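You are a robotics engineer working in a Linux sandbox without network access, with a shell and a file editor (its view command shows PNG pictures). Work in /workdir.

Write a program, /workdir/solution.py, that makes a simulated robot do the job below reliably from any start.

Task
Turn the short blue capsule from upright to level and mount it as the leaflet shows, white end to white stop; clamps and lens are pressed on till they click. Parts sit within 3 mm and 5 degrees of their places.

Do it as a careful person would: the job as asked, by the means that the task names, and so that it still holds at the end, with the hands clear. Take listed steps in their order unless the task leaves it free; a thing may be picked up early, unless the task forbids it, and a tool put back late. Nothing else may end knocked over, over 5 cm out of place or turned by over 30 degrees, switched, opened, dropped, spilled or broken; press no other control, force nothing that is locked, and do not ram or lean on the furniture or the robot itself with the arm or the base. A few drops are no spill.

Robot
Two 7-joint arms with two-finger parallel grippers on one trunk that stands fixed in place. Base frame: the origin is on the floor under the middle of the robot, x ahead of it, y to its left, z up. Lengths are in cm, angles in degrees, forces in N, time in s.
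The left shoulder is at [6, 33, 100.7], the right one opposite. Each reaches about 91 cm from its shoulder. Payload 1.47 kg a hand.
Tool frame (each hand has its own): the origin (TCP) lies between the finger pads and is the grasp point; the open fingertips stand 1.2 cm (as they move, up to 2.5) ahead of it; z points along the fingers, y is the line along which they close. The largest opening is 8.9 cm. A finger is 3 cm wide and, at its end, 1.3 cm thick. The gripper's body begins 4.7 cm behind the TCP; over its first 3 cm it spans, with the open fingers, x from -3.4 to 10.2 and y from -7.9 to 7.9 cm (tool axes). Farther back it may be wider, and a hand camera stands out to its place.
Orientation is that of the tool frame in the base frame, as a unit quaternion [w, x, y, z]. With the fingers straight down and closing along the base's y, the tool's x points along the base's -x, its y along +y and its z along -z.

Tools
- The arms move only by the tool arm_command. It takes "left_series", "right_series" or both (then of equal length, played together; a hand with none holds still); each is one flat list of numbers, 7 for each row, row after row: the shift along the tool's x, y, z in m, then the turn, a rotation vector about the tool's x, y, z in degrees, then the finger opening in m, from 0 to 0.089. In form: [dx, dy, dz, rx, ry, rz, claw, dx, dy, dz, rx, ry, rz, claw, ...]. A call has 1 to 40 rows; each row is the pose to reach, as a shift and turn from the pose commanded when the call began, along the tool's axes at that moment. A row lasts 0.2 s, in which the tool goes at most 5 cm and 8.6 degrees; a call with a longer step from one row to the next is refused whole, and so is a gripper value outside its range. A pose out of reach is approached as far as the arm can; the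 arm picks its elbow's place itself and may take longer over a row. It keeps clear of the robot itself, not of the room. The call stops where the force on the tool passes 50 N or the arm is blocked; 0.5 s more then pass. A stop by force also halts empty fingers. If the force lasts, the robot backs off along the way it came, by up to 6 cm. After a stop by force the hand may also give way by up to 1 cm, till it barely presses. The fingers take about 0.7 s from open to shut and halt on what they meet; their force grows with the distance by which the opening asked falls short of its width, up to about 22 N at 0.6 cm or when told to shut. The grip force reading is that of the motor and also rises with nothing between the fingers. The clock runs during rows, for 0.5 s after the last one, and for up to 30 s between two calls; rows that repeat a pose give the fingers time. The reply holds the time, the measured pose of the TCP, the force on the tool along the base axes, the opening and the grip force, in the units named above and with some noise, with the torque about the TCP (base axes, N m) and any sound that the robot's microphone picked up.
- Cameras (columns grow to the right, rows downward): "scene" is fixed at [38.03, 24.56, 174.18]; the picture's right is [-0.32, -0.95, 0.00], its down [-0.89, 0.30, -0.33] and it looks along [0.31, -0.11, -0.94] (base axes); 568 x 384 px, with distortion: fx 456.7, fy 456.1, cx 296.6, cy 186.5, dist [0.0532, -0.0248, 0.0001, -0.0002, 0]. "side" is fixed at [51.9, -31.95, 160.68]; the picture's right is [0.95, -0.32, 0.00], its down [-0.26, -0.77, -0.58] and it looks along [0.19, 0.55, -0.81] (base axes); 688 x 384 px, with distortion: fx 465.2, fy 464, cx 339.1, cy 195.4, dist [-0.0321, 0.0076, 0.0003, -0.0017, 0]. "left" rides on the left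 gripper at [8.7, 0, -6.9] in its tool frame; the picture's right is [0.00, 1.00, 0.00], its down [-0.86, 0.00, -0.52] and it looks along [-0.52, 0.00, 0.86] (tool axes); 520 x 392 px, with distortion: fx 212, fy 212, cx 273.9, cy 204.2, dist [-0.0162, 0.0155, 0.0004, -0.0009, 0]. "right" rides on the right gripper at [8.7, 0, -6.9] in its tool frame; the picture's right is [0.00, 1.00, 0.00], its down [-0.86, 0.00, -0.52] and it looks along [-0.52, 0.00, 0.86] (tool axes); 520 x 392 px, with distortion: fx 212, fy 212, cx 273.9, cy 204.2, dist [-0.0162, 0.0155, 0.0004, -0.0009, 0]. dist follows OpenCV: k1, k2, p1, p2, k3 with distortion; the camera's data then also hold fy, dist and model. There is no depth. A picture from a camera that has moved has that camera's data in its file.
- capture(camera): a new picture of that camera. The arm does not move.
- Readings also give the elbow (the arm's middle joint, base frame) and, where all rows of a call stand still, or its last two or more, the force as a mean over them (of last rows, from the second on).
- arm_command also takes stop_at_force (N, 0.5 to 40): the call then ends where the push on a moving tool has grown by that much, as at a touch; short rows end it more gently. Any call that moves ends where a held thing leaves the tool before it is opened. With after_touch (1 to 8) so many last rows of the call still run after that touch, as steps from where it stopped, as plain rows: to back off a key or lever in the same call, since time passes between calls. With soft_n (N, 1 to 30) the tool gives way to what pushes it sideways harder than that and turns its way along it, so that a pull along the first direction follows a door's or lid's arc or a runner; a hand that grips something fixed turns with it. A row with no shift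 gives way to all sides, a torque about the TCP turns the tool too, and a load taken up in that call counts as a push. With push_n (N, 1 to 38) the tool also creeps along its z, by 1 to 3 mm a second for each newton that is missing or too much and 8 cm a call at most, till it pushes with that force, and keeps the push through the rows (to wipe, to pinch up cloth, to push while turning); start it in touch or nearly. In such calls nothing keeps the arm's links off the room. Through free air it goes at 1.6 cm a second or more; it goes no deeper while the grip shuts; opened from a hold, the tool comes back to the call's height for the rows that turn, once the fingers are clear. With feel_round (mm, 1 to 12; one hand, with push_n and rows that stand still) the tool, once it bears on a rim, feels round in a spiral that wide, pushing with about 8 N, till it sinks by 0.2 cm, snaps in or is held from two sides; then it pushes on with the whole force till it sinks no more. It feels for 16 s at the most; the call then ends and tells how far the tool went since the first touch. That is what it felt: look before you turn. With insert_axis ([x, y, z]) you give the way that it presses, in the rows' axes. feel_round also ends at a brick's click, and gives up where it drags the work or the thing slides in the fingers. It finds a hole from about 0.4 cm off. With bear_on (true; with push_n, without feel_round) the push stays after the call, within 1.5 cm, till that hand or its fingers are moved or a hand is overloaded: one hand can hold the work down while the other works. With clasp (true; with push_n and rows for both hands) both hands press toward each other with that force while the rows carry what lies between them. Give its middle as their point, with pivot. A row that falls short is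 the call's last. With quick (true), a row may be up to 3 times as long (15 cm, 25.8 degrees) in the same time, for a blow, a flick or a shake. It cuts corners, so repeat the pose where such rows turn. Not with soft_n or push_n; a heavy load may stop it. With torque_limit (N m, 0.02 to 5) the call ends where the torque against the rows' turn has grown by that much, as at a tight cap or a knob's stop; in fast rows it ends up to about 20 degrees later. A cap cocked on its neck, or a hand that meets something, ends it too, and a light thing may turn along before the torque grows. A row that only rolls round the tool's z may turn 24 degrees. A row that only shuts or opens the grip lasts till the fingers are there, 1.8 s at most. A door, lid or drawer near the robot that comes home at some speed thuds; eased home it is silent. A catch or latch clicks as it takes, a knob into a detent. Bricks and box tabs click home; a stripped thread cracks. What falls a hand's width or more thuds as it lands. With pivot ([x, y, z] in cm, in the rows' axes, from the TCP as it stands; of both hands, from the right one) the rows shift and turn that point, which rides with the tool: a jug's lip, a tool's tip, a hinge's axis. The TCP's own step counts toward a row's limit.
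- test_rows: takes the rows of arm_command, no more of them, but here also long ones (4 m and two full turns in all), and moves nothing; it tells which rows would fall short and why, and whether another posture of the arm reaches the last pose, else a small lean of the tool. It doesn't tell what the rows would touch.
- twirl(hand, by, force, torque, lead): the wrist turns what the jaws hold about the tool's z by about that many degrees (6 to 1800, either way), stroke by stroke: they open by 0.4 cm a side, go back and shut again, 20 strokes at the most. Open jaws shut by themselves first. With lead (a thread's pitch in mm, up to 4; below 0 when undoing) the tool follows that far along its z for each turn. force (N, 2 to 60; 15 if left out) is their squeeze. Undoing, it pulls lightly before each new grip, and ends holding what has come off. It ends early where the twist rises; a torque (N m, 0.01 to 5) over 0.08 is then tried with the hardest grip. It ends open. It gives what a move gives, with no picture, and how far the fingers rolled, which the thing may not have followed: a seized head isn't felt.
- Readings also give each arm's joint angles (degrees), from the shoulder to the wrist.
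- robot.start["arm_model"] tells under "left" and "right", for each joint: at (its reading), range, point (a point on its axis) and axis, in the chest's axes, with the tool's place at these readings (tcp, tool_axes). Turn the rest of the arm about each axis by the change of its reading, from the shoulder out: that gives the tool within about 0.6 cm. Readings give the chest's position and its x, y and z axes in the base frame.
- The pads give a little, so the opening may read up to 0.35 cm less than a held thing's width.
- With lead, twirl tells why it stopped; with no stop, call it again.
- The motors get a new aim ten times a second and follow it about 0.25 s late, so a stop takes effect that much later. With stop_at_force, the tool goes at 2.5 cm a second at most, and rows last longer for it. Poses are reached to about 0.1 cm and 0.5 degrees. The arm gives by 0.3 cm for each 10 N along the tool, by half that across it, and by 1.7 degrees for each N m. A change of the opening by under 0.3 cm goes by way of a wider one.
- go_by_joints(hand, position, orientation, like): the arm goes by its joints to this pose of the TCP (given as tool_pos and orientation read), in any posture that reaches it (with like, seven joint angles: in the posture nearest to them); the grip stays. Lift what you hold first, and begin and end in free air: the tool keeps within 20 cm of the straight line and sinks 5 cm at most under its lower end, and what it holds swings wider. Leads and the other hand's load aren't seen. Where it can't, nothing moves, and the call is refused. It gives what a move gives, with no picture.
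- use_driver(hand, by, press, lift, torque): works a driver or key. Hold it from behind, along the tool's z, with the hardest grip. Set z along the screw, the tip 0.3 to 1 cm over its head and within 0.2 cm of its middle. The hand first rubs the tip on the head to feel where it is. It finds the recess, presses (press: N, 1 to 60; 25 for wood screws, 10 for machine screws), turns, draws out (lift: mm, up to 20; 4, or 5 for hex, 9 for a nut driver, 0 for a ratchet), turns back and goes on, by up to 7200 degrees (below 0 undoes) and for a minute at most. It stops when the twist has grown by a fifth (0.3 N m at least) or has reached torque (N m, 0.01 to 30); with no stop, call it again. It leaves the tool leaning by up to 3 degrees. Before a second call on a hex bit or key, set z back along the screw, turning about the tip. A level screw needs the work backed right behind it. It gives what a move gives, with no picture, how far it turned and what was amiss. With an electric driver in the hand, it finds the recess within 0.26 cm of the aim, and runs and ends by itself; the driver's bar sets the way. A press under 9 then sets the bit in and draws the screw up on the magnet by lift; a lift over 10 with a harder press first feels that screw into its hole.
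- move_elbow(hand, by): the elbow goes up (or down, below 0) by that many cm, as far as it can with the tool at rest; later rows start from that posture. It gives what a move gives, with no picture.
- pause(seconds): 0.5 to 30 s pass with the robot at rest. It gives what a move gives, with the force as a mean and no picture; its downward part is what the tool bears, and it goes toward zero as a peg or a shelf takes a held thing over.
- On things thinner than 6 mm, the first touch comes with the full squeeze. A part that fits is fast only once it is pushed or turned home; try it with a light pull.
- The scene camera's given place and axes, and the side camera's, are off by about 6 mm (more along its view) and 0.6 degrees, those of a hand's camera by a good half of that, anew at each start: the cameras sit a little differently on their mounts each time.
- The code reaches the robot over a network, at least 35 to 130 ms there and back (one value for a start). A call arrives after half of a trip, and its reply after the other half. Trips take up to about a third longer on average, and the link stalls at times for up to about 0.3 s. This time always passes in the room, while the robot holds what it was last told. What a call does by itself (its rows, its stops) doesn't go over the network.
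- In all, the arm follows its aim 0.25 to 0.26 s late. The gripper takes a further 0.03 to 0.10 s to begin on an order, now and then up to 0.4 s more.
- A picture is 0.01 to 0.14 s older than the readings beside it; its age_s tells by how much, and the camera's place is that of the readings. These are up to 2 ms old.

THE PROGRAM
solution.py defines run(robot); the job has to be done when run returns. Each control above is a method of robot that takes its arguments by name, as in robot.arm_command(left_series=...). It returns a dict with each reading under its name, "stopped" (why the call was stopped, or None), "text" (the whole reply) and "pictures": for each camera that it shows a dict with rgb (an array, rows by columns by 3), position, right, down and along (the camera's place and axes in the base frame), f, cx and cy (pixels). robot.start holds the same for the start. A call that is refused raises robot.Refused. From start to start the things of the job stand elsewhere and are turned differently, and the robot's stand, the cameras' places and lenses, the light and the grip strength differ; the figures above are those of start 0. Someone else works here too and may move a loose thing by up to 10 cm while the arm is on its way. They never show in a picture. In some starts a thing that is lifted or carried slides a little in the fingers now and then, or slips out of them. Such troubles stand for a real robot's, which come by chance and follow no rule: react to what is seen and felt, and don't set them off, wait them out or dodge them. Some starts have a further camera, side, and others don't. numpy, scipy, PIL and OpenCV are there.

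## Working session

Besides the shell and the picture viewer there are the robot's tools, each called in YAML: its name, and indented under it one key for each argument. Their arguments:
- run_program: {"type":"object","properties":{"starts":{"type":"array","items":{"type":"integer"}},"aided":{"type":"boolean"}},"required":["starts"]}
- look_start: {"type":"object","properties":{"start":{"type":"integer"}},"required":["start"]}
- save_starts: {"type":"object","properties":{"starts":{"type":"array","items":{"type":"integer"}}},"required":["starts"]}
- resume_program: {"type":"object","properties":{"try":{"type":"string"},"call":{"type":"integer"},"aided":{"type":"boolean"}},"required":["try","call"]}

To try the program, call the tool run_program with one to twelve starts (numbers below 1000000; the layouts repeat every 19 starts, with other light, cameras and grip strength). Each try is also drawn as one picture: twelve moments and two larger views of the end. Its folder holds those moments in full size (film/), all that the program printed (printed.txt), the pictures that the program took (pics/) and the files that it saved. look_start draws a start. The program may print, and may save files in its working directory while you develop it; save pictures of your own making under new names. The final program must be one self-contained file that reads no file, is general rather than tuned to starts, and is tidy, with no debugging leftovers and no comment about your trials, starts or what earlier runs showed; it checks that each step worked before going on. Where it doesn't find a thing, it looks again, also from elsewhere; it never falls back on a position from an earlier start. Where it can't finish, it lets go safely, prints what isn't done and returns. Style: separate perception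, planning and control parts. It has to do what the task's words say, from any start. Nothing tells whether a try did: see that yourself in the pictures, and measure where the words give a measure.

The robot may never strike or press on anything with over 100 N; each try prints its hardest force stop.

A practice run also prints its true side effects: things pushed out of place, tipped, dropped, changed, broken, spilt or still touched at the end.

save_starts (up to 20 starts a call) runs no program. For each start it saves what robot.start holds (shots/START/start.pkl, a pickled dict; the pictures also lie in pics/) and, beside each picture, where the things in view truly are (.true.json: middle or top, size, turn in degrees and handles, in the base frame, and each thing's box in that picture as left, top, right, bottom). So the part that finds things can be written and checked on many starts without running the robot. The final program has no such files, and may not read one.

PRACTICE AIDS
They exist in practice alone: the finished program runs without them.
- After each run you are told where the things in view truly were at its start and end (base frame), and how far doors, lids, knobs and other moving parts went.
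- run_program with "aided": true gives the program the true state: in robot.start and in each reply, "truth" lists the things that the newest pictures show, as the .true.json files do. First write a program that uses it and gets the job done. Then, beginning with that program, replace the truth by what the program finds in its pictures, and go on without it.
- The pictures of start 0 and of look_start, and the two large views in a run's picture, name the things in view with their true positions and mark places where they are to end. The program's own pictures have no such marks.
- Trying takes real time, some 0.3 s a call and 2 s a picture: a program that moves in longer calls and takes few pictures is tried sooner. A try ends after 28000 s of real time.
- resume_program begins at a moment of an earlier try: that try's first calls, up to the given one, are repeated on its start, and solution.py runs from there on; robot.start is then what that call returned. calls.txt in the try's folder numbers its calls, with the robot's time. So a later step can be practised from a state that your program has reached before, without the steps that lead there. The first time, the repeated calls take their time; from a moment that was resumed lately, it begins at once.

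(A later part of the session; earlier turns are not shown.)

```bash
cd /workdir/dev; cat p20_view.py
```

```text
# ======================================================================
# Perception: one picture
# ======================================================================

class View:
    """One picture with its camera model; pose is that of the camera in the base frame."""

    def __init__(self, picture):
        axes = np.array([picture["right"], picture["down"], picture["along"]], float).T
        self.pose = pose(picture["position"], Rotation.from_matrix(axes).as_matrix())
        self.focal = np.array([picture["f"], picture.get("fy", picture["f"])])
        self.centre = np.array([picture["cx"], picture["cy"]])
        self.lens = np.array(picture.get("dist", [0] * 5), float)
        self.rgb = np.asarray(picture["rgb"])[..., :3].astype(np.float32)
        self.size = np.array(self.rgb.shape[1::-1])
        self.arms = np.zeros((0, 4))    # balls that cover the robot
        self.tool = None                # the pose of the tool that the camera rides on
        self.own = []                   # (shape, pose) of that hand's fingers, palm and load

    @property
    def eye(self):
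        return self.pose[:3, 3]

    def project(self, points):
        """Pixels of points given in the camera's frame."""
        x, y = (points[..., k] / np.maximum(points[..., 2], 0.01) for k in (0, 1))
        k1, k2, p1, p2, k3 = self.lens
        r2 = np.minimum(x * x + y * y, 3.0)
        radial = 1 + r2 * (k1 + r2 * (k2 + r2 * k3))
        u = x * radial + 2 * p1 * x * y + p2 * (r2 + 2 * x * x)
        v = y * radial + 2 * p2 * x * y + p1 * (r2 + 2 * y * y)
        return np.stack([u, v], -1) * self.focal + self.centre

    def pixels(self, points):
        return self.project(apply(inverse(self.pose), points))

    def inside(self, pixels, border=3):
        return ((pixels > border) & (pixels < self.size - 1 - border)).all(-1)

    def at(self, image, pixels):
        """The image's values at these pixels; its border stands for all beyond it."""
        spots = np.clip(pixels + 0.5, 0, self.size - 1).astype(np.int32)
        return image[spots[..., 1], spots[..., 0]]

    def uncovered(self, things=()):
        """A mask of the pixels that show neither the robot nor the given (shape, pose) pairs."""
        mask = np.zeros(self.rgb.shape[:2], np.uint8)
        mask[1:-1, 1:-1] = 1
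        centres = apply(inverse(self.pose), self.arms[:, :3])
        for centre, radius in zip(centres, self.arms[:, 3]):
            if centre[2] > 2 * radius:
                spot = np.clip(self.project(centre), -5e3, 5e3).astype(int).tolist()
                cv2.circle(mask, spot, int(radius * self.focal[0] / centre[2]), 0, -1)
        for shape, p in [*self.own, *things]:
            for solid in shape.solids:
                corners = apply(inverse(self.pose) @ p, solid.corners)
                corners = corners[corners[:, 2] > 0.5]
                if len(corners) > 2 and (solid.look != PLAIN or len(shape.solids) < 12):
                    outline = cv2.convexHull(self.project(corners).astype(np.int32))
                    cv2.fillConvexPoly(mask, outline, 0)
                    cv2.polylines(mask, [outline], True, 0, 5)
        return mask.astype(np.float32)

    def closed(self, image, width):
        """The image with its low spots filled, up to about this width on the bench."""
        size = int(width * self.focal[0] / max(self.eye[2] - BENCH, 15)) | 1
        return cv2.morphologyEx(image, cv2.MORPH_CLOSE, np.ones((size, size)))

    def bench_colour(self):
        spots = self.pixels(grid(np.arange(53, 84, 1.5), np.arange(-45, 46, 1.5), [BENCH]))
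        spots = spots[self.at(self.uncovered(), spots) > 0]
        samples = self.at(self.rgb, spots) if len(spots) > 20 else self.rgb.reshape(-1, 3)
        return np.median(samples, axis=0) + 1

    def colours(self):
        """For each look, how much each pixel has it, from 0 to 1."""
        red, green, blue = np.moveaxis(self.rgb / self.bench_colour, 2, 0)
        level = (red + green + blue) / 3
        bluish = ramp((blue - np.maximum(red, green)) / (blue + 0.15), 0.12, 0.28)
        orange = ramp((red - blue) / (red + 0.15), 0.33, 0.5) * ramp(red / (green + 0.01), 1.1, 1.25)
        ground = self.closed(cv2.blur(level, (3, 3)), 6)
        dark = ramp(level / (np.clip(ground, 0.55, 1.25)), 0.75, 0.55) * (1 - bluish) * (1 - orange)
        return {PLAIN: 1 - np.maximum.reduce([dark, bluish, orange]), DARK: dark, BLUE: bluish,
                ORANGE: orange}

    def channels(self):
        """For each look, a picture that is low inside things of that look.

        Lenses blur in linear light, so edges are located there.
        """
        red, green, blue = np.moveaxis((self.rgb / self.bench_colour) ** 2.2 * 0.6, 2, 0)
        grey = (red + green + blue) / 3
        return {PLAIN: grey, DARK: grey, BLUE: (red + green - blue) / 2, ORANGE: blue - red / 2}

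    def find_edges(self, pixels, normals, looks, reach):
        """Search along each outward normal; gives the offset of the edge and its contrast."""
        steps = np.arange(-reach - 1.5, reach + 1.51, 0.5)
        tangents = normals[:, ::-1] * [1, -1]
        spots = (pixels[:, None, None] + steps[None, :, None, None] * normals[:, None, None]
                 + np.array([-1.0, 0, 1])[None, None, :, None] * tangents[:, None, None])
        spots = np.moveaxis(spots, -1, 0)[::-1]

        def sample(look, rows):
            image = self.channels[look]
            return ndimage.map_coordinates(image, spots[:, rows], order=1, mode="nearest").mean(2)

        level = sample(PLAIN, slice(None))
        profiles = level.copy()
        for look in (BLUE, ORANGE):
            profiles[looks == look] = sample(look, looks == look)
        slope = ndimage.gaussian_filter1d(profiles, 1.3, axis=1, order=1, mode="nearest") * 2
        slope = np.where((looks == PLAIN)[:, None], np.abs(slope), slope)
        contrast = slope / (ndimage.gaussian_filter1d(level, 2, axis=1, mode="nearest") + 0.04)
        peaks = np.zeros(slope.shape, bool)
        peaks[:, 2:-2] = (slope[:, 2:-2] > slope[:, 1:-3]) & (slope[:, 2:-2] >= slope[:, 3:-1])
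        merit = np.sqrt(np.clip(contrast - 0.025, 0, 0.6)) * np.exp(-(steps / reach) ** 2) * peaks
        best = np.clip(merit.argmax(1), 1, len(steps) - 2)
        rows = np.arange(len(pixels))
        before, at, after = (slope[rows, best + k] for k in (-1, 0, 1))
        fine = np.clip((after - before) / np.maximum(2 * (2 * at - before - after), 1e-9), -1, 1)
        return steps[best] + fine * 0.5, np.where(merit.max(1) > 0, contrast[rows, best], 0.0)


def likeness(view, shape, p, offsets, mask):
    """How well the picture's colours match the shape at pose p, moved by each offset.

    1 is a perfect match and 0 none at all.
    """
    x, y, z = apply(inverse(p), view.eye - offsets.mean(0))
    azimuth, elevation = np.round(np.arctan2((y, z), (x, np.hypot(x, y))) / 0.2) * 0.2
    distance = 1.5 ** np.round(np.log(np.linalg.norm((x, y, z))) / np.log(1.5))
    direction = rotations("z", azimuth) @ rotations("y", -elevation)[:, 0]
    moves = (offsets @ view.pose[:3, :3])[:, None].astype(np.float32)
    total, share = np.zeros(len(offsets)), np.zeros(len(offsets))
    for look, points in shape.probes(tuple(direction * distance)):
        spots = view.project(apply(inverse(view.pose) @ p, points).astype(np.float32) + moves)
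        seen = view.at(mask, spots)
        values = view.at(view.colours[shape.look if look is None else look], spots)
        count = seen.sum(1)
        mean = (values * seen).sum(1) / np.maximum(count, 1e-6)
        if look == shape.look:
            total, share = total + mean, count / len(points)
        elif look is None:
            total -= np.where(count > 0.2 * len(points), mean, 0.5)
        else:
            total += 0.2 * (mean - (1 if look == PLAIN else 0.3)) * count / len(points)
    return total * ramp(share, 0.15, 0.6)


def search(view, shape, rests, yaws, area, mask, step=0.6):
    """The best (likeness, pose) of a shape that rests on the bench with its anchor in the area."""
    best, evidence = (0.0, None), cv2.blur(view.colours[shape.look], (3, 3))
    if shape.look == BLUE:      # the stud, the label or a clamp may lie over the anchor
        evidence = view.closed(evidence, 3)
    evidence = evidence * mask
    for rest in rests:
        anchor = apply(rest, shape.anchor)
        spots = np.stack(np.meshgrid(*(np.arange(*span, step) for span in area),
                                     BENCH + anchor[2]), -1).reshape(-1, 3)
        spots = spots[view.at(evidence, view.pixels(spots)) > 0.4]
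        cell = max(0.2 * (view.eye[2] - BENCH), 4.0)
        cells, index = np.unique(np.floor(spots[:, :2] / cell), axis=0, return_inverse=True)
        for k, yaw in itertools.product(range(len(cells)), yaws):
            offsets, p = spots[index.ravel() == k], turn("z", yaw) @ shift(*-anchor) @ rest
            scores = likeness(view, shape, p, offsets, mask)
            if scores.max() > best[0]:
                best = (scores.max(), pose(offsets[scores.argmax()]) @ p)
    return best


def polish(view, shape, p, mask):
    """Shift and turn a pose on the bench, in small steps, to where its likeness is best."""
    best = (0.0, p)
    steps = np.array([-2, -1, 0, 1, 2])
    for step, angle in ((0.4, 3.0), (0.2, 1.5)):
        centre, offsets = pose(best[1][:3, 3]), grid(steps * step, steps * step, [0])
        for start in [centre @ turn("z", k * angle) @ inverse(centre) @ best[1] for k in steps]:
            scores = likeness(view, shape, start, offsets, mask)
            if scores.max() > best[0]:
                best = (scores.max(), pose(offsets[scores.argmax()]) @ start)
    return best


def white_end_first(view, shape, p, mask):
    """Pose p or the same end for end, whichever has the white mark where the picture is lighter."""
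    mark, level = shape.solids[0].surface(0.3)[0], view.rgb[..., :2].mean(2) / view.bench_colour[1]
    choices, whiteness = (p, p @ turn("z", 180)), []
    for choice in choices:
        shown = mark[~shape.hides(mark, apply(inverse(choice), view.eye), -0.02)]
        spots = view.pixels(apply(choice, shown))
        seen = view.at(mask, spots)
        whiteness.append(((view.at(level, spots) * seen).sum() + 0.7 * 5) / (seen.sum() + 5))
    return choices[int(whiteness[1] > whiteness[0] + 0.05)]


def find_leaflet(view):
    """The best (score, pose) of a printed sheet that is lighter than what lies round it."""
    level, mask = cv2.blur(view.rgb.mean(2), (3, 3)) + 1, view.uncovered()
    printed = cv2.dilate(view.colours[BLUE], np.ones((9, 9))) * mask
    along, up = np.arange(-19, 20, 1.9), np.arange(3, 29, 3.5)
    inside, outside = (
        np.r_[grid(along, [0], [inset]), grid((inset - 21, 21 - inset), [0], up),
              grid(along[::4], [0], [30.5 - inset])] for inset in (1.1, -1.3))
    face = grid(np.arange(-16, 18, 4), [0], np.arange(4, 27, 4))
    spots = grid(np.arange(70, 110, 1.0), np.arange(-45, 46, 1.5), [BENCH])

    def pixels(points, yaw):
        return view.pixels(spots[:, None] + apply(turn("z", yaw) @ LEAFLET.stands[0], points))

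    spots = spots[view.at(printed, pixels(face, -90)).mean(1) > 0.05]
    best = (0.0, None)
    for yaw in LEAFLET.yaws if len(spots) else ():
        inner, outer = pixels(inside, yaw), pixels(outside, yaw)
        lighter = ramp(view.at(level, inner) / view.at(level, outer), 1.04, 1.2)
        scores = np.where(view.at(mask, inner) * view.at(mask, outer) > 0, lighter, 0.25).mean(1)
        scores *= ramp(view.at(printed, pixels(face, yaw)).mean(1), 0, 0.12)
        if scores.max() > best[0]:
            best = (scores.max(), pose(spots[scores.argmax()]) @ turn("z", yaw) @ LEAFLET.stands[0])
    return best


def fit_edges(view, shape, start, frame, spread, reach, blockers=(), outline_only=False):
    """Move a shape from start till its edges lie on those of the picture.

    It moves along and about the axes of frame, by about as much as the six spreads allow.
    Reach is how many pixels its edges may be off at first. Gives the pose, and the share
    of its edges that the picture bears out.
    """
    to_camera, local = inverse(view.pose) @ frame, inverse(frame) @ start
    twist, stiffness = np.zeros(6), 1 / np.square(spread)
    reaches = [r for r in (16, 14, 12, 10, 8, 7, 6, 5, 4, 3) if r <= reach] + [2.5, 2, 1.5, 1.5]
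    for k, reach in enumerate(reaches):
        placed = to_camera @ from_twist(twist) @ local
        eye = inverse(placed)[:3, 3]
        if k % 2 == 0:
            shown, outline = shape.edges_from(eye)
            points = shape.points[shown]
            outward = shape.outward(shown, eye)
            free = outline & ~shape.behind(points + 0.12 * outward, eye)
            keep = view.inside(view.project(apply(placed, points))) & (free | (not outline_only))
            for other, p in blockers:
                theirs = apply(inverse(p) @ view.pose @ placed, points)
                keep &= ~other.hides(theirs, apply(inverse(p), view.eye), 0.12)
            looks = shape.edge_looks[shown]
            looks = np.where(outline & (free | (looks != DARK)), looks, PLAIN)[keep]
            points, outward, tangents = points[keep], outward[keep], shape.tangents[shown[keep]]
            main = (outline & (shape.edge_looks[shown] != PLAIN))[keep]
            if len(points) < 12:
                return start, 0.0
        pixels = view.project(apply(placed, points))
        normals = unit(view.project(apply(placed, points + 0.01 * tangents)) - pixels)
        normals = normals[:, ::-1] * [1, -1]
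        away = view.project(apply(placed, points + 0.01 * outward)) - pixels
        normals *= np.where((normals * away).sum(1, keepdims=True) < 0, -1, 1)
        offsets, contrast = view.find_edges(pixels, normals, looks, reach)
        weights = ramp(contrast, 0, 0.15) / (1 + (3 * offsets / reach) ** 2) / reach
        slopes = np.array([
            ((view.project(apply(to_camera @ from_twist(twist + nudge) @ local, points)) - pixels)
             * normals).sum(1) * 1e3 for nudge in np.eye(6) * 1e-3])
        twist += np.linalg.solve((slopes * weights) @ slopes.T + np.diag(stiffness),
                                 slopes @ (weights * offsets) - stiffness * twist)
    borne_out = (np.abs(offsets) < 1.0) & (contrast > 0.05)
    return frame @ from_twist(twist) @ local, borne_out[main].sum() / max(main.sum(), 12)
```

```bash
cd /workdir/dev; cat p30_scene.py
```

```text
# ======================================================================
# Perception: the bench and the hand
# ======================================================================

def fit_mount(view, opening):
    """How a hand's camera is off its nominal place, from the fingers' outline: (twist, support)."""
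    fits = [fit_edges(view, finger_shape(opening), pose(view.pose[:3, :3] @ offset) @ view.tool,
                      view.pose, [0.4] * 3 + [0.3] * 3, 10, view.own[1:2], outline_only=True)
            for offset in grid((-0.5, 0, 0.5), (-0.4, 0, 0.4), [0])]
    tool, support = max(fits, key=lambda fit: fit[1])
    return to_twist(inverse(tool @ CAMERA) @ view.pose), support


def between_pads(grip, grasp):
    """The pose in the tool frame that a part takes from grip as the pads close on it."""
    x, _, z, _, swing, _ = to_twist(grip @ grasp.tool)
    return from_twist([x, 0, z, 0, swing, 0]) @ inverse(grasp.tool)


def fit_grip(view, kind, grip, opening):
    """The pose of a held part in the tool frame, and its support.

    Between the pads a part can only slide along them and swing about the closing line.
    It is taken to lie as before unless the picture shows it elsewhere.
    """
    pads = view.tool @ shift(z=fingertip(opening) - 1)
    fits = []
    for nudge in [np.zeros(3), *grid((-0.5, 0, 0.5), (0, 0.6), (-12, 0, 12))]:
        start = pads @ from_twist([nudge[0], 0, nudge[1], 0, nudge[2], 0]) @ inverse(pads)
        fits.append(fit_edges(view, kind.shape, start @ view.tool @ grip, pads,
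                              (0.3, 0.04, 0.2, 0.5, 3, 0.5), 7, view.own[:2]))
        if fits[0][1] > 0.65:
            break
    found, support = max(fits, key=lambda fit: fit[1])
    before, after = (view.pixels(apply(p, kind.shape.skin)) for p in (view.tool @ grip, found))
    moved = np.linalg.norm(after - before, axis=1)[view.inside(before)].mean() > 0.8
    return inverse(view.tool) @ found if moved else grip, support


class Bench:
    """What is known of the things on the bench, kept up to date from pictures."""

    def __init__(self):
        self.leaflet, self.bracket = Thing(LEAFLET), Thing(BRACKET)
        self.parts = [Thing(CAPSULE), Thing(CLAMP), Thing(CLAMP), Thing(LENS)]
        self.things = [self.leaflet, self.bracket, *self.parts]
        self.assembly = BRACKET.shape

    def loose(self, kind=None):
        return [p for p in self.parts if p.seat is None and kind in (None, p.kind)]

    def free_seats(self, kind):
        return [seat for seat in kind.seats if not any(p.seat is seat for p in self.parts)]

    def shape(self, thing):
        return self.assembly if thing is self.bracket else thing.kind.shape

    def placed(self, but=()):
        """(shape, pose) of all that stands on the bench at a known place."""
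        return [(self.shape(t), t.pose) for t in self.things
                if t.pose is not None and t.seat is None and t not in but]

    def set_seat(self, part, seat):
        """Count a part as mounted; from then on it is found as a piece of the bracket."""
        part.seat, part.pose = seat, None
        solids = BRACKET.shape.solids + [solid.moved(p.seat) for p in self.parts
                                         if p.seat is not None for solid in p.kind.shape.solids]
        self.assembly = Shape(solids, BLUE, (-2, 0, 4)) if len(self.loose()) < 4 else BRACKET.shape

    def detect(self, view, thing, mask, area=WORK_AREA, fallen=False):
        """The best (likeness, pose) of a thing by its colours."""
        kind, shape = thing.kind, self.shape(thing)
        rests = kind.stands + kind.falls * fallen
        _, p = search(view, shape, rests, kind.yaws, area, mask, 1.0 if shape.look == BLUE else 0.6)
        if p is None:
            return 0.0, None
        if kind is CAPSULE:     # which way the small stud faces only shows in finer steps
            area = [(c - 1.3, c + 1.3) for c in apply(p, shape.anchor)[:2]]
            finer = search(view, shape, rests, kind.yaws, area, mask, 0.25)[1]
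            p = p if finer is None else finer
        if kind.white_end:
            p = white_end_first(view, shape, p, mask)
        return polish(view, shape, p, mask)

    def survey(self, views, wanted, fallen=False):
        """Look for the wanted things all over the bench; one that isn't seen loses its pose."""
        if self.leaflet.pose is None:
            score, p = max((find_leaflet(view) for view in views), key=lambda found: found[0])
            self.leaflet.pose = p if score > 0.5 else None
        done = [t for t in self.things if t not in wanted]
        for thing in wanted:
            others = self.placed(but=[t for t in self.things if t not in done])
            found = [self.detect(view, thing, view.uncovered(others), fallen=fallen) for view in views]
            score, p = max(found, key=lambda f: f[0])
            done.append(thing)
            if score < 0.55:
                thing.pose, thing.seen_close = None, False
            elif not (thing.seen_close and self.same(thing, p, 2.8, 60)):
                thing.pose, thing.seen_close = p, False

    def align(self, view):
        """Shift a fixed camera so that it shows the bracket where a hand's camera measured it."""
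        mask = view.uncovered()
        offsets = grid(np.arange(-3, 3.1, 0.25), np.arange(-3, 3.1, 0.25), [0])
        scores = likeness(view, self.assembly, self.bracket.pose, offsets, mask)
        if scores.max() > 0.55:
            view.pose = pose(-offsets[scores.argmax()]) @ view.pose

    @staticmethod
    def same(thing, p, distance, angle):
        return thing.pose is not None and any(
            near(thing.pose @ s, p, distance, angle) for s in thing.kind.symmetries)

    def refine(self, view, thing, start, play):
        """Fit a thing's edges in a close picture, from a pose that is off by about play."""
        shape, others = self.shape(thing), self.placed(but=[thing, self.leaflet])
        centre = apply(start, shape.corners.mean(0))
        reach = np.clip(2 + 1.5 * play * view.focal[0] / np.linalg.norm(centre - view.eye), 3, 12)
        spread = (play, play, 0.1, 0.3, 0.3, 8 * play if thing.kind is not LENS else 0.01)
        p, support = fit_edges(view, shape, start, pose(centre), spread, reach, view.own + others)
        x, y, _, _, _, yaw = to_twist(pose(-centre) @ p @ inverse(start) @ pose(centre))
        return pose(centre + (x, y, 0)) @ turn("z", yaw) @ pose(-centre) @ start, support

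    def measure(self, view, thing, radius=13.0, fallen=False):
        """Find a thing in a close picture within radius of where it was; tells whether it did."""
        shape = self.shape(thing)
        mask = view.uncovered(self.placed(but=[thing, self.leaflet]))
        score, p = polish(view, shape, thing.pose, mask) if thing.seen_close else (0.0, None)
        for reach in (4.0, radius):
            if score < 0.75:
                middle = apply(thing.pose, shape.anchor)[:2]
                area = [(c - reach, c + reach) for c in middle]
                score, p = max((score, p), self.detect(view, thing, mask, area, fallen),
                               key=lambda found: found[0])
        if score < 0.55:
            return False
        p, support = self.refine(view, thing, p, 0.4)
        if support > 0.45:
            thing.pose, thing.seen_close = p, True
        return support > 0.45

    def measure_neighbours(self, view, thing):
        """Measure the other loose parts that a close picture shows near a thing."""
        for other in self.loose():
            if other is not thing and other.pose is not None and gap(other.pose, thing.pose)[0] < 18:
                if view.inside(view.pixels(apply(other.pose, other.kind.shape.corners)), 15).all():
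                    self.measure(view, other, 4.0)

    def locate(self, view, thing):
        """Measure a thing anew, where it was or else nearby; tells whether it was found."""
        if thing.seen_close:
            p, support = self.refine(view, thing, thing.pose, 0.3)
            if support > 0.4:
                thing.pose = p
                return True
        return self.measure(view, thing)
```

```bash
cd /workdir/dev; cat p40_arm.py p45_plan.py
```

```text
# ======================================================================
# Planning: the arm
# ======================================================================

class Arm:
    """The kinematics of one arm, from the shoulder out: z, y, z, y, z, y, z joints."""

    UPPER = np.array([5.25, 0, 29.3])
    FORE = np.array([-7.75, 0, 34.25])
    WRIST = np.array([-7.6, 0, 24.68])
    FLANGE = np.diag([-1.0, -1, 1])

    def __init__(self, hand, start):
        model = start.get("arm_model", {}).get(hand)
        self.side = 1 if hand == "left" else -1
        self.signs = np.array([-self.side, 1] * 3 + [-self.side])
        self.shoulder = np.array([6.0, 33.0 * self.side, 100.7])
        self.limits = np.array([(-175, 175), (-116, 118), (-175, 175), (-3, 181), (-175, 175),
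                                (-95, 178), (-175, 175)], float)
        if model:
            self.shoulder = np.add(start["chest position"], model["point"][1])
            self.limits = np.array(model["range"], float)

    def frames(self, joints):
        """Elbow, wrist, forearm axes, tool position and tool axes, for rows of joint angles."""
        q = np.radians(np.asarray(joints, float) * self.signs)
        r = [rotations(axis, q[..., k]) for k, axis in enumerate("zyzyzyz")]
        upper = r[0] @ r[1] @ r[2]
        fore = upper @ r[3]
        hand = fore @ r[4] @ r[5]
        elbow = self.shoulder + upper @ self.UPPER
        wrist = elbow + fore @ self.FORE
        return elbow, wrist, fore, wrist + hand @ self.WRIST, hand @ r[6] @ self.FLANGE

    def tool(self, joints):
        return pose(*self.frames(joints)[3:])

    def balls(self, joints):
        """Balls (x, y, z, radius) round the upper arm and the forearm, for rows of angles."""
        elbow, wrist, fore = self.frames(joints)[:3]
        bend = elbow + fore @ (self.FORE * (1, 0, 0))
        centres = ([self.shoulder + (elbow - self.shoulder) * k for k in (0.3, 0.65, 1)]
                   + [bend + (wrist - bend) * k + fore[..., 1] * bulge * self.side
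                      for k, bulge in zip(np.linspace(0, 1, 6), (0, 0, 4, 7, 6, 2))])
        centres = np.stack(centres, -2)
        radii = np.broadcast_to([7.5, 7.5, 8, 7, 6.5, 6.5, 6, 6, 7], centres.shape[:-1])
        return np.concatenate([centres, radii[..., None]], -1)

    def postures(self, tool):
        """Joint angles that put the tool at this pose, for steps of the last joint's angle."""
        q7 = np.radians(np.arange(-174, 175, 2.0))
        hand = tool[:3, :3] @ self.FLANGE @ rotations("z", -q7)
        span = tool[:3, 3] - hand @ self.WRIST - self.shoulder
        a, b = np.linalg.norm(self.UPPER), np.linalg.norm(self.FORE)
        bend = ((span ** 2).sum(1) - a * a - b * b) / (2 * a * b)
        q7, hand, span, bend = (v[np.abs(bend) < 1] for v in (q7, hand, span, bend))
        q4 = np.arctan2(*self.UPPER[::2]) - np.arctan2(*self.FORE[::2]) + np.arccos(bend)
        in_fore = rotations("y", -q4) @ self.UPPER + self.FORE
        in_hand = np.einsum("nji,nj->ni", hand, span)
        slope = in_fore[:, 2] / np.hypot(in_hand[:, 0], in_hand[:, 2])
        q7, hand, q4, in_fore, in_hand, slope = (
            v[np.abs(slope) < 1] for v in (q7, hand, q4, in_fore, in_hand, slope))
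        found = []
        for branch in BOTH:
            q6 = branch * np.arccos(slope) - np.arctan2(in_hand[:, 0], in_hand[:, 2])
            turned = np.einsum("nij,nj->ni", rotations("y", q6), in_hand)
            q5 = np.arctan2(in_fore[:, 1], in_fore[:, 0]) - np.arctan2(turned[:, 1], turned[:, 0])
            upper = hand @ rotations("y", -q6) @ rotations("z", -q5) @ rotations("y", -q4)
            for s in BOTH:
                q1 = np.arctan2(s * upper[:, 1, 2], s * upper[:, 0, 2])
                q2 = s * np.arccos(np.clip(upper[:, 2, 2], -1, 1))
                q3 = np.arctan2(s * upper[:, 2, 1], -s * upper[:, 2, 0])
                found.append(np.stack([q1, q2, q3, q4, q5, q6, q7], 1))
        joints = (np.degrees(np.concatenate(found)) * self.signs + 180) % 360 - 180
        return joints[self.slack(joints).min(1) > 4]

    def track(self, joints, tool):
        """Rows of postures, changed as little as a nearby tool pose needs; and what they miss by."""
        nudges = np.r_[np.zeros((1, 7)), np.eye(7) * 0.01]
        for _ in range(4):
            position, axes = self.frames(joints[:, None] + nudges)[3:]
            twist = np.cross(axes, tool[:3, :3], axis=-2).sum(-1) * 15
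            errors = np.concatenate([tool[:3, 3] - position, twist], -1)
            slopes = (errors[:, :1] - errors[:, 1:]) / 0.01
            steps = np.linalg.solve(slopes.swapaxes(1, 2) @ slopes + np.eye(6) * 1e-3,
                                    errors[:, 0, :, None])
            joints = joints + np.clip(slopes @ steps, -15, 15)[..., 0]
        return joints, np.linalg.norm(errors[:, 0], axis=1)

    def slack(self, joints):
        return np.minimum(joints - self.limits[:, 0], self.limits[:, 1] - joints)

    def strain(self, joints):
        """How awkward postures are: near a limit, stretched out, twisted or bent back."""
        return ((ramp(self.slack(joints), 25, 0) ** 2).sum(-1) * 2
                + ramp(joints[..., 3], 65, 30) ** 2 * 5 + ramp(joints[..., 5], -50, -80) * 2
                + (joints[..., 2] / 45) ** 2 + (joints[..., 4] / 130) ** 2)


# ======================================================================
# Planning: grasps, routes and paths
# ======================================================================

BACK = 6.0          # the straight way in to a grasp and out of it
HEADROOM = 10.5     # over the bench, for whatever travels
BERTH = 9.0         # kept from loose parts where there is a choice
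PARKED = np.array([-45.0, -15, 0, 115, 0, 80, 0])     # either arm, swung out of the way


def moved_balls(balls, position, axes):
    """Balls given in the tool frame, for rows of tool positions and axes."""
    centres = position[:, None] + np.einsum("nij,kj->nki", axes, balls[:, :3])
    return np.concatenate([centres, np.broadcast_to(balls[:, 3:], centres.shape[:2] + (1,))], -1)


class Obstacles:
    """The bench top, the robot's mast and other arm, and a box round each solid."""

    def __init__(self, placed, other_arm):
        boxes = [(p @ pose(solid.centre), solid.half_size) for shape, p in placed
                 for solid in shape.solids] + [(shift(-2, 0, 120), (9, 7, 50))]
        self.centres = np.array([frame[:3, 3] for frame, _ in boxes])
        self.axes = np.array([frame[:3, :3] for frame, _ in boxes])
        self.halves = np.array([half for _, half in boxes])
        self.other_arm = other_arm

    def clearance(self, balls, bench=True):
        """For each row of balls, how far they keep from everything."""
        centres, radii = balls[..., :3], balls[..., 3]
        low, high = centres.min((0, 1)) - 12, centres.max((0, 1)) + 12
        size = np.linalg.norm(self.halves, axis=1, keepdims=True)
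        least = centres[..., 2] - BENCH if bench else np.full(radii.shape, 99.0)
        for k in np.flatnonzero(((self.centres + size > low) & (self.centres - size < high)).all(1)):
            outside = np.maximum(np.abs((centres - self.centres[k]) @ self.axes[k]) - self.halves[k], 0)
            least = np.minimum(least, np.sqrt((outside ** 2).sum(-1)))
        for ball in self.other_arm:
            if ((ball[:3] + ball[3] > low) & (ball[:3] - ball[3] < high)).all():
                least = np.minimum(least, np.linalg.norm(centres - ball[:3], axis=-1) - ball[3] - 2)
        return (least - radii).min(1)


@dataclass
class Stop:
    """Where and how a hand takes or leaves a part."""
    hand: str
    grasp: Grasp
    part: np.ndarray        # the part's pose there
    above: np.ndarray       # the tool over it, high enough to travel with the part
    clear: np.ndarray       # the empty tool, drawn back and high enough to travel
    joints: dict            # a posture for each of these two
    cost: float


@dataclass
class Route:
    thing: Thing
    take: Stop
    leave: Stop
    seat: np.ndarray = None     # None where the part is only set down, for a new grasp


class Planner:
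    """Chooses hands, grasps, postures and paths that reach and touch nothing."""

    def __init__(self, start, bench):
        self.arms = {hand: Arm(hand, start) for hand in HANDS}
        self.bench = bench

    def cover(self, hand, joints):
        """Balls that cover an arm and its hand."""
        arm, joints = self.arms[hand], np.array([joints], float)
        balls = np.concatenate(hand_balls(WIDE_OPEN))
        return np.r_[arm.balls(joints)[0], moved_balls(balls, *arm.frames(joints)[3:])[0]]

    @staticmethod
    def lowest(tool):
        """The height of the lowest point of a hand."""
        balls = np.r_[hand_balls(WIDE_OPEN)[1], hand_balls(4.0)[0]]
        return (apply(tool, balls[:, :3])[:, 2] - balls[:, 3]).min()

    def obstacles(self, hand, but=(), other_joints=PARKED, berth=0):
        balls, placed = self.cover(other_hand(hand), other_joints), self.bench.placed(but)
        for part in self.bench.loose() if berth else ():
            if part.pose is not None:
                corners = apply(part.pose, part.kind.shape.corners)
                spans = zip(corners.min(0) - (berth, berth, 0), corners.max(0) + (berth, berth, 0))
                placed.append((Shape([Solid(grid(*spans))], grain=10), np.eye(4)))
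        return Obstacles(placed, balls[balls[:, 3] > 1])

    def follow(self, hand, tool, further, obstacles):
        """The easiest posture for a tool pose, and on from it to further ones: (cost, postures).

        None if the arm has no such postures that touch nothing.
        """
        arm, body = self.arms[hand], hand_balls(WIDE_OPEN)[1][:-4]
        postures = arm.postures(tool)
        postures = postures[np.argsort(arm.strain(postures))[:75:5]]
        if not len(postures):
            return None
        tracks = [arm.track(postures, other) for other in further]
        runs = np.stack([postures] + [joints for joints, _ in tracks], 1)
        every = runs.reshape(-1, 7)
        links, own = arm.balls(every), moved_balls(body, *arm.frames(every)[3:])
        apart = np.linalg.norm(links[:, :, None, :3] - own[:, None, :, :3], axis=-1)
        good = (apart - links[:, :, None, 3] - own[:, None, :, 3]).min((1, 2)) > 0
        good &= (obstacles.clearance(links) > 1.5) & (arm.slack(every).min(1) > 3)
        good = np.all([*good.reshape(runs.shape[:2]).T, *(miss < 0.3 for _, miss in tracks)], 0)
        swing = np.abs(runs - runs[:, :1]).max((1, 2))
        costs = np.where(good, arm.strain(runs).max(1) + ramp(swing, 30, 60) * 3, np.inf)
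        return (costs.min(), runs[costs.argmin()]) if good.any() else None

    @staticmethod
    def room(grasp, tools, obstacles):
        """How far the hand's body, and its fingers, keep from things on the way through tools."""
        fingers, body = hand_balls(grasp.opening)
        way = np.concatenate([np.linspace(a[:3, 3], b[:3, 3], 4) for a, b in zip(tools, tools[1:])])
        axes = np.broadcast_to(tools[0][:3, :3], (len(way), 3, 3))
        return [obstacles.clearance(moved_balls(balls, way, axes)).min()
                for balls in (body, np.r_[fingers, hand_balls(grasp.width)[0]])]

    def fits(self, hand, grasp, thing, part):
        """Whether there is still room for a grasp, now that its part is known better."""
        contact = part @ grasp.tool
        tools = (contact @ shift(z=-BACK), contact)
        return min(self.room(grasp, tools, self.obstacles(hand, [thing]))) > -0.05

    def stop(self, hand, kind, grasp, part, obstacles):
        """The Stop for this grasp on a part at this pose, or None if the arm can't make it."""
        contact, heights = part @ grasp.tool, apply(part, kind.shape.corners)[:, 2]
        back = contact @ shift(z=-BACK)
        if contact[2, 2] > 0.05:
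            return None
        clear = shift(z=max(max(BENCH + HEADROOM, heights.max() + 2) - self.lowest(back), 0)) @ back
        above = shift(z=max(BENCH + HEADROOM - heights.min(), kind.hover + 3)) @ contact
        wide, tight = self.room(grasp, (above, contact, back, clear), obstacles)
        if wide < 0.4 or tight < 0.08:
            return None
        found = self.follow(hand, contact, (above, clear), obstacles)
        if found is None:
            return None
        cost = found[0] + 2 * ramp(wide, 2, 0.4) + ramp(tight, 0.4, 0.08)
        return Stop(hand, grasp, part, above, clear, dict(above=found[1][1], clear=found[1][2]), cost)

    def best_stop(self, hand, kind, grasp, parts, obstacles):
        stops = [self.stop(hand, kind, grasp, part @ s, obstacles)
                 for part in parts for s in kind.symmetries]
        return min(filter(None, stops), key=lambda stop: stop.cost, default=None)

    def stops(self, kind, part, but=()):
        """The best Stop for each hand and grasp that serve a part at this pose."""
        found = {}
        for hand in HANDS:
            obstacles = self.obstacles(hand, but)
            for grasp in kind.grasps:
                found[hand, grasp] = self.best_stop(hand, kind, grasp, [part], obstacles)
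        return {key: stop for key, stop in found.items() if stop}

    def route(self, kind, shunned):
        """The best way to bring a loose part of this kind to a seat, or at least nearer to one.

        Shunned counts how often each (hand, grasp) has failed.
        """
        def price(stop):
            return stop.cost + (stop.grasp.cost + 2 * shunned.get((stop.hand, stop.grasp), 0)) / 2

        takes = [(thing, stop) for thing in self.bench.loose(kind) if thing.pose is not None
                 for stop in self.stops(kind, thing.pose, [thing]).values()]
        leaves = [(seat, stop) for seat in self.bench.free_seats(kind)
                  for stop in self.stops(kind, self.bench.bracket.pose @ seat).values()]
        if not takes or not leaves:
            raise Trouble(f"no grasp reaches the {kind.name if leaves else 'bracket'}")
        options = [(price(take) + price(leave), Route(thing, take, leave, seat))
                   for thing, take in takes for seat, leave in leaves
                   if take.hand == leave.hand and take.grasp is leave.grasp]
        direct = min((cost for cost, _ in options), default=np.inf)
        thing = min(takes, key=lambda take: price(take[1]))[0]
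        takes = sorted((stop for t, stop in takes if t is thing), key=price)[:4]
        leaves = sorted((stop for _, stop in leaves), key=price)[:4]
        floor = price(takes[0]) + price(leaves[0]) + 4
        obstacles = {hand: self.obstacles(hand, [thing]) for hand in HANDS}

        def link(stops, spot):
            pairs = [(stop, self.best_stop(stop.hand, kind, stop.grasp, [spot], obstacles[stop.hand]))
                     for stop in stops]
            return min(((price(a) + b.cost, a, b) for a, b in pairs if b),
                       key=lambda pair: pair[0], default=None)

        for spot in self.resting_places(thing) if direct > floor + 1 else ():
            first = link(takes, spot)
            second = first and link(leaves, spot)
            if second:
                options.append((first[0] + second[0] + 4, Route(thing, first[1], first[2])))
                if options[-1][0] < floor + 2.5:
                    break
        for _, route in sorted(options, key=lambda option: option[0])[:12]:
            if self.paths(route.take.hand, PARKED, route.take.joints["clear"]):
                return route
        raise Trouble(f"no way leads from the {kind.name} to its seat")

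    def resting_places(self, thing):
        """Poses on free parts of the bench to set a part down at, the handiest first."""
        kind = thing.kind
        size = np.ptp(kind.shape.corners, axis=0).max() / 2
        spots = grid(np.arange(55.0 + size / 2, 72, 3), np.arange(-33, 34, 3), [BENCH + 3])
        others = Obstacles(self.bench.placed([thing]), ())
        balls = np.c_[spots, np.zeros(len(spots))][:, None]
        room = others.clearance(balls, bench=False) - size
        order = np.argsort((spots[:, 0] - 55) / 4 + np.abs(spots[:, 1]) / 6 + 4 * ramp(room, 8, 2))
        chosen = []
        for k in order[room[order] > 2]:
            if len(chosen) < 6 and all(np.linalg.norm(spots[k] - spot) > 7 for spot in chosen):
                chosen.append(spots[k])
        rest = shift(z=2.22) if kind is CAPSULE else np.eye(4)
        yaws = range(0, 360 // len(kind.symmetries), 30)
        return [shift(x, y, BENCH) @ turn("z", yaw) @ rest for x, y, _ in chosen for yaw in yaws]

    def lookout(self, target, distance, slant, swing=0.0):
        """A (hand, posture) from which a hand's camera has a good view of target.

        The line of sight leans by slant, and comes from the robot's side but for the swing.
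        """
        options = []
        for hand in HANDS:
            obstacles = self.obstacles(hand, berth=BERTH)
            x, y, _ = target - self.arms[hand].shoulder
            for aside, roll, farther in itertools.product((0, 25, -25), (0, 80, -80, 150, -150), (0, 7)):
                # The target is to show above the fingers, 17 degrees off the tool's z.
                heading = np.degrees(np.arctan2(y, x)) + aside + swing
                tool = (pose(target) @ turn("z", heading) @ turn("y", -slant) @ DOWN @ turn("z", roll)
                        @ shift(z=-distance - farther) @ turn("y", 17) @ pose(-CAMERA[:3, 3]))
                balls = moved_balls(np.concatenate(hand_balls(WIDE_OPEN)), tool[None, :3, 3],
                                    tool[None, :3, :3])
                found = obstacles.clearance(balls)[0] > 3 and self.follow(hand, tool, (), obstacles)
                if found:
                    folded = ramp(found[1][0, 3], 125, 160) + ramp(found[1][0, 5], 10, -40)
                    cost = found[0] + folded + abs(aside) / 30 + farther / 5 + abs(y) / 30
                    options.append((cost + abs(roll) / 300, hand, found[1][0]))
        if not options:
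            raise Trouble("no hand can get a view of the bench there")
        return min(options, key=lambda option: option[0])[1:]

    def passable(self, hand, joints, target, load):
        """Whether a short straight move from this posture arrives and touches nothing."""
        arm, obstacles = self.arms[hand], self.obstacles(hand)
        (goal,), (miss,) = arm.track(joints[None], target)
        way, balls = np.linspace(joints, goal, 6), np.r_[hand_balls(WIDE_OPEN)[1], load]
        balls = np.concatenate([moved_balls(balls, *arm.frames(way)[3:]), arm.balls(way)], 1)
        return miss < 0.3 and arm.slack(goal).min() > 3 and obstacles.clearance(balls).min() > 1

    def paths(self, hand, start, goal, load=np.zeros((0, 4)), other_joints=PARKED, berth=BERTH):
        """Paths from start to goal, the best first, each as the postures to pass on the way.

        Load is balls round a held part. Loose parts get a wide berth: they may be moved.
        """
        arm = self.arms[hand]
        obstacles = self.obstacles(hand, other_joints=other_joints, berth=berth)
        fingers, body = hand_balls(WIDE_OPEN)
        balls = np.r_[fingers[::3], body, load]

        def clearances(joints):
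            tool = moved_balls(balls, *arm.frames(joints)[3:])
            return obstacles.clearance(np.concatenate([tool, arm.balls(joints)], 1))

        nodes = [np.array(start, float), np.array(goal, float)]
        ends = clearances(np.array(nodes))
        for joints in nodes[:2]:
            raised, tool = joints, arm.tool(joints)
            inward = unit((arm.shoulder - tool[:3, 3]) * (1, 1, 0))
            for rise in (8, 18):
                raised = arm.track(raised[None], pose(inward * rise / 2 + (0, 0, rise)) @ tool)[0][0]
                nodes.append(raised)
            nodes.append(np.r_[joints[0] + joints[2], -20, 0, 100, 0, 80, joints[6]])
        nodes[2:] = [node for node in nodes[2:] if arm.slack(node).min() > 2]

        @functools.lru_cache(maxsize=None)
        def length(a, b):
            """Of the leg between two nodes; it counts more the closer it comes to things."""
            steps = int(np.abs(nodes[b] - nodes[a]).max() / 4) + 3
            room, part = clearances(np.linspace(nodes[a], nodes[b], steps)), np.linspace(0, 1, steps)
            wanted = np.minimum(ends[0] - 0.5 + 6 * part if a == 0 else 4, 4)
            wanted = np.minimum(ends[1] - 0.5 + 6 * (1 - part) if b == 1 else 4, wanted)
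            short = max((wanted - room).max(), 0)
            if (room < np.minimum(wanted, 1.5)).any():
                return np.inf
            return 30 + np.linalg.norm(nodes[b] - nodes[a]) + 150 * short

        ways = [(0, *between, 1) for count in range(4)
                for between in itertools.permutations(range(2, len(nodes)), count)]
        lengths = [sum(map(length, way, way[1:])) for way in ways]
        if berth and min(lengths) == np.inf:
            return self.paths(hand, start, goal, load, other_joints, 0)
        return [[nodes[k] for k in ways[n][1:]] for n in np.argsort(lengths) if lengths[n] < np.inf]
```

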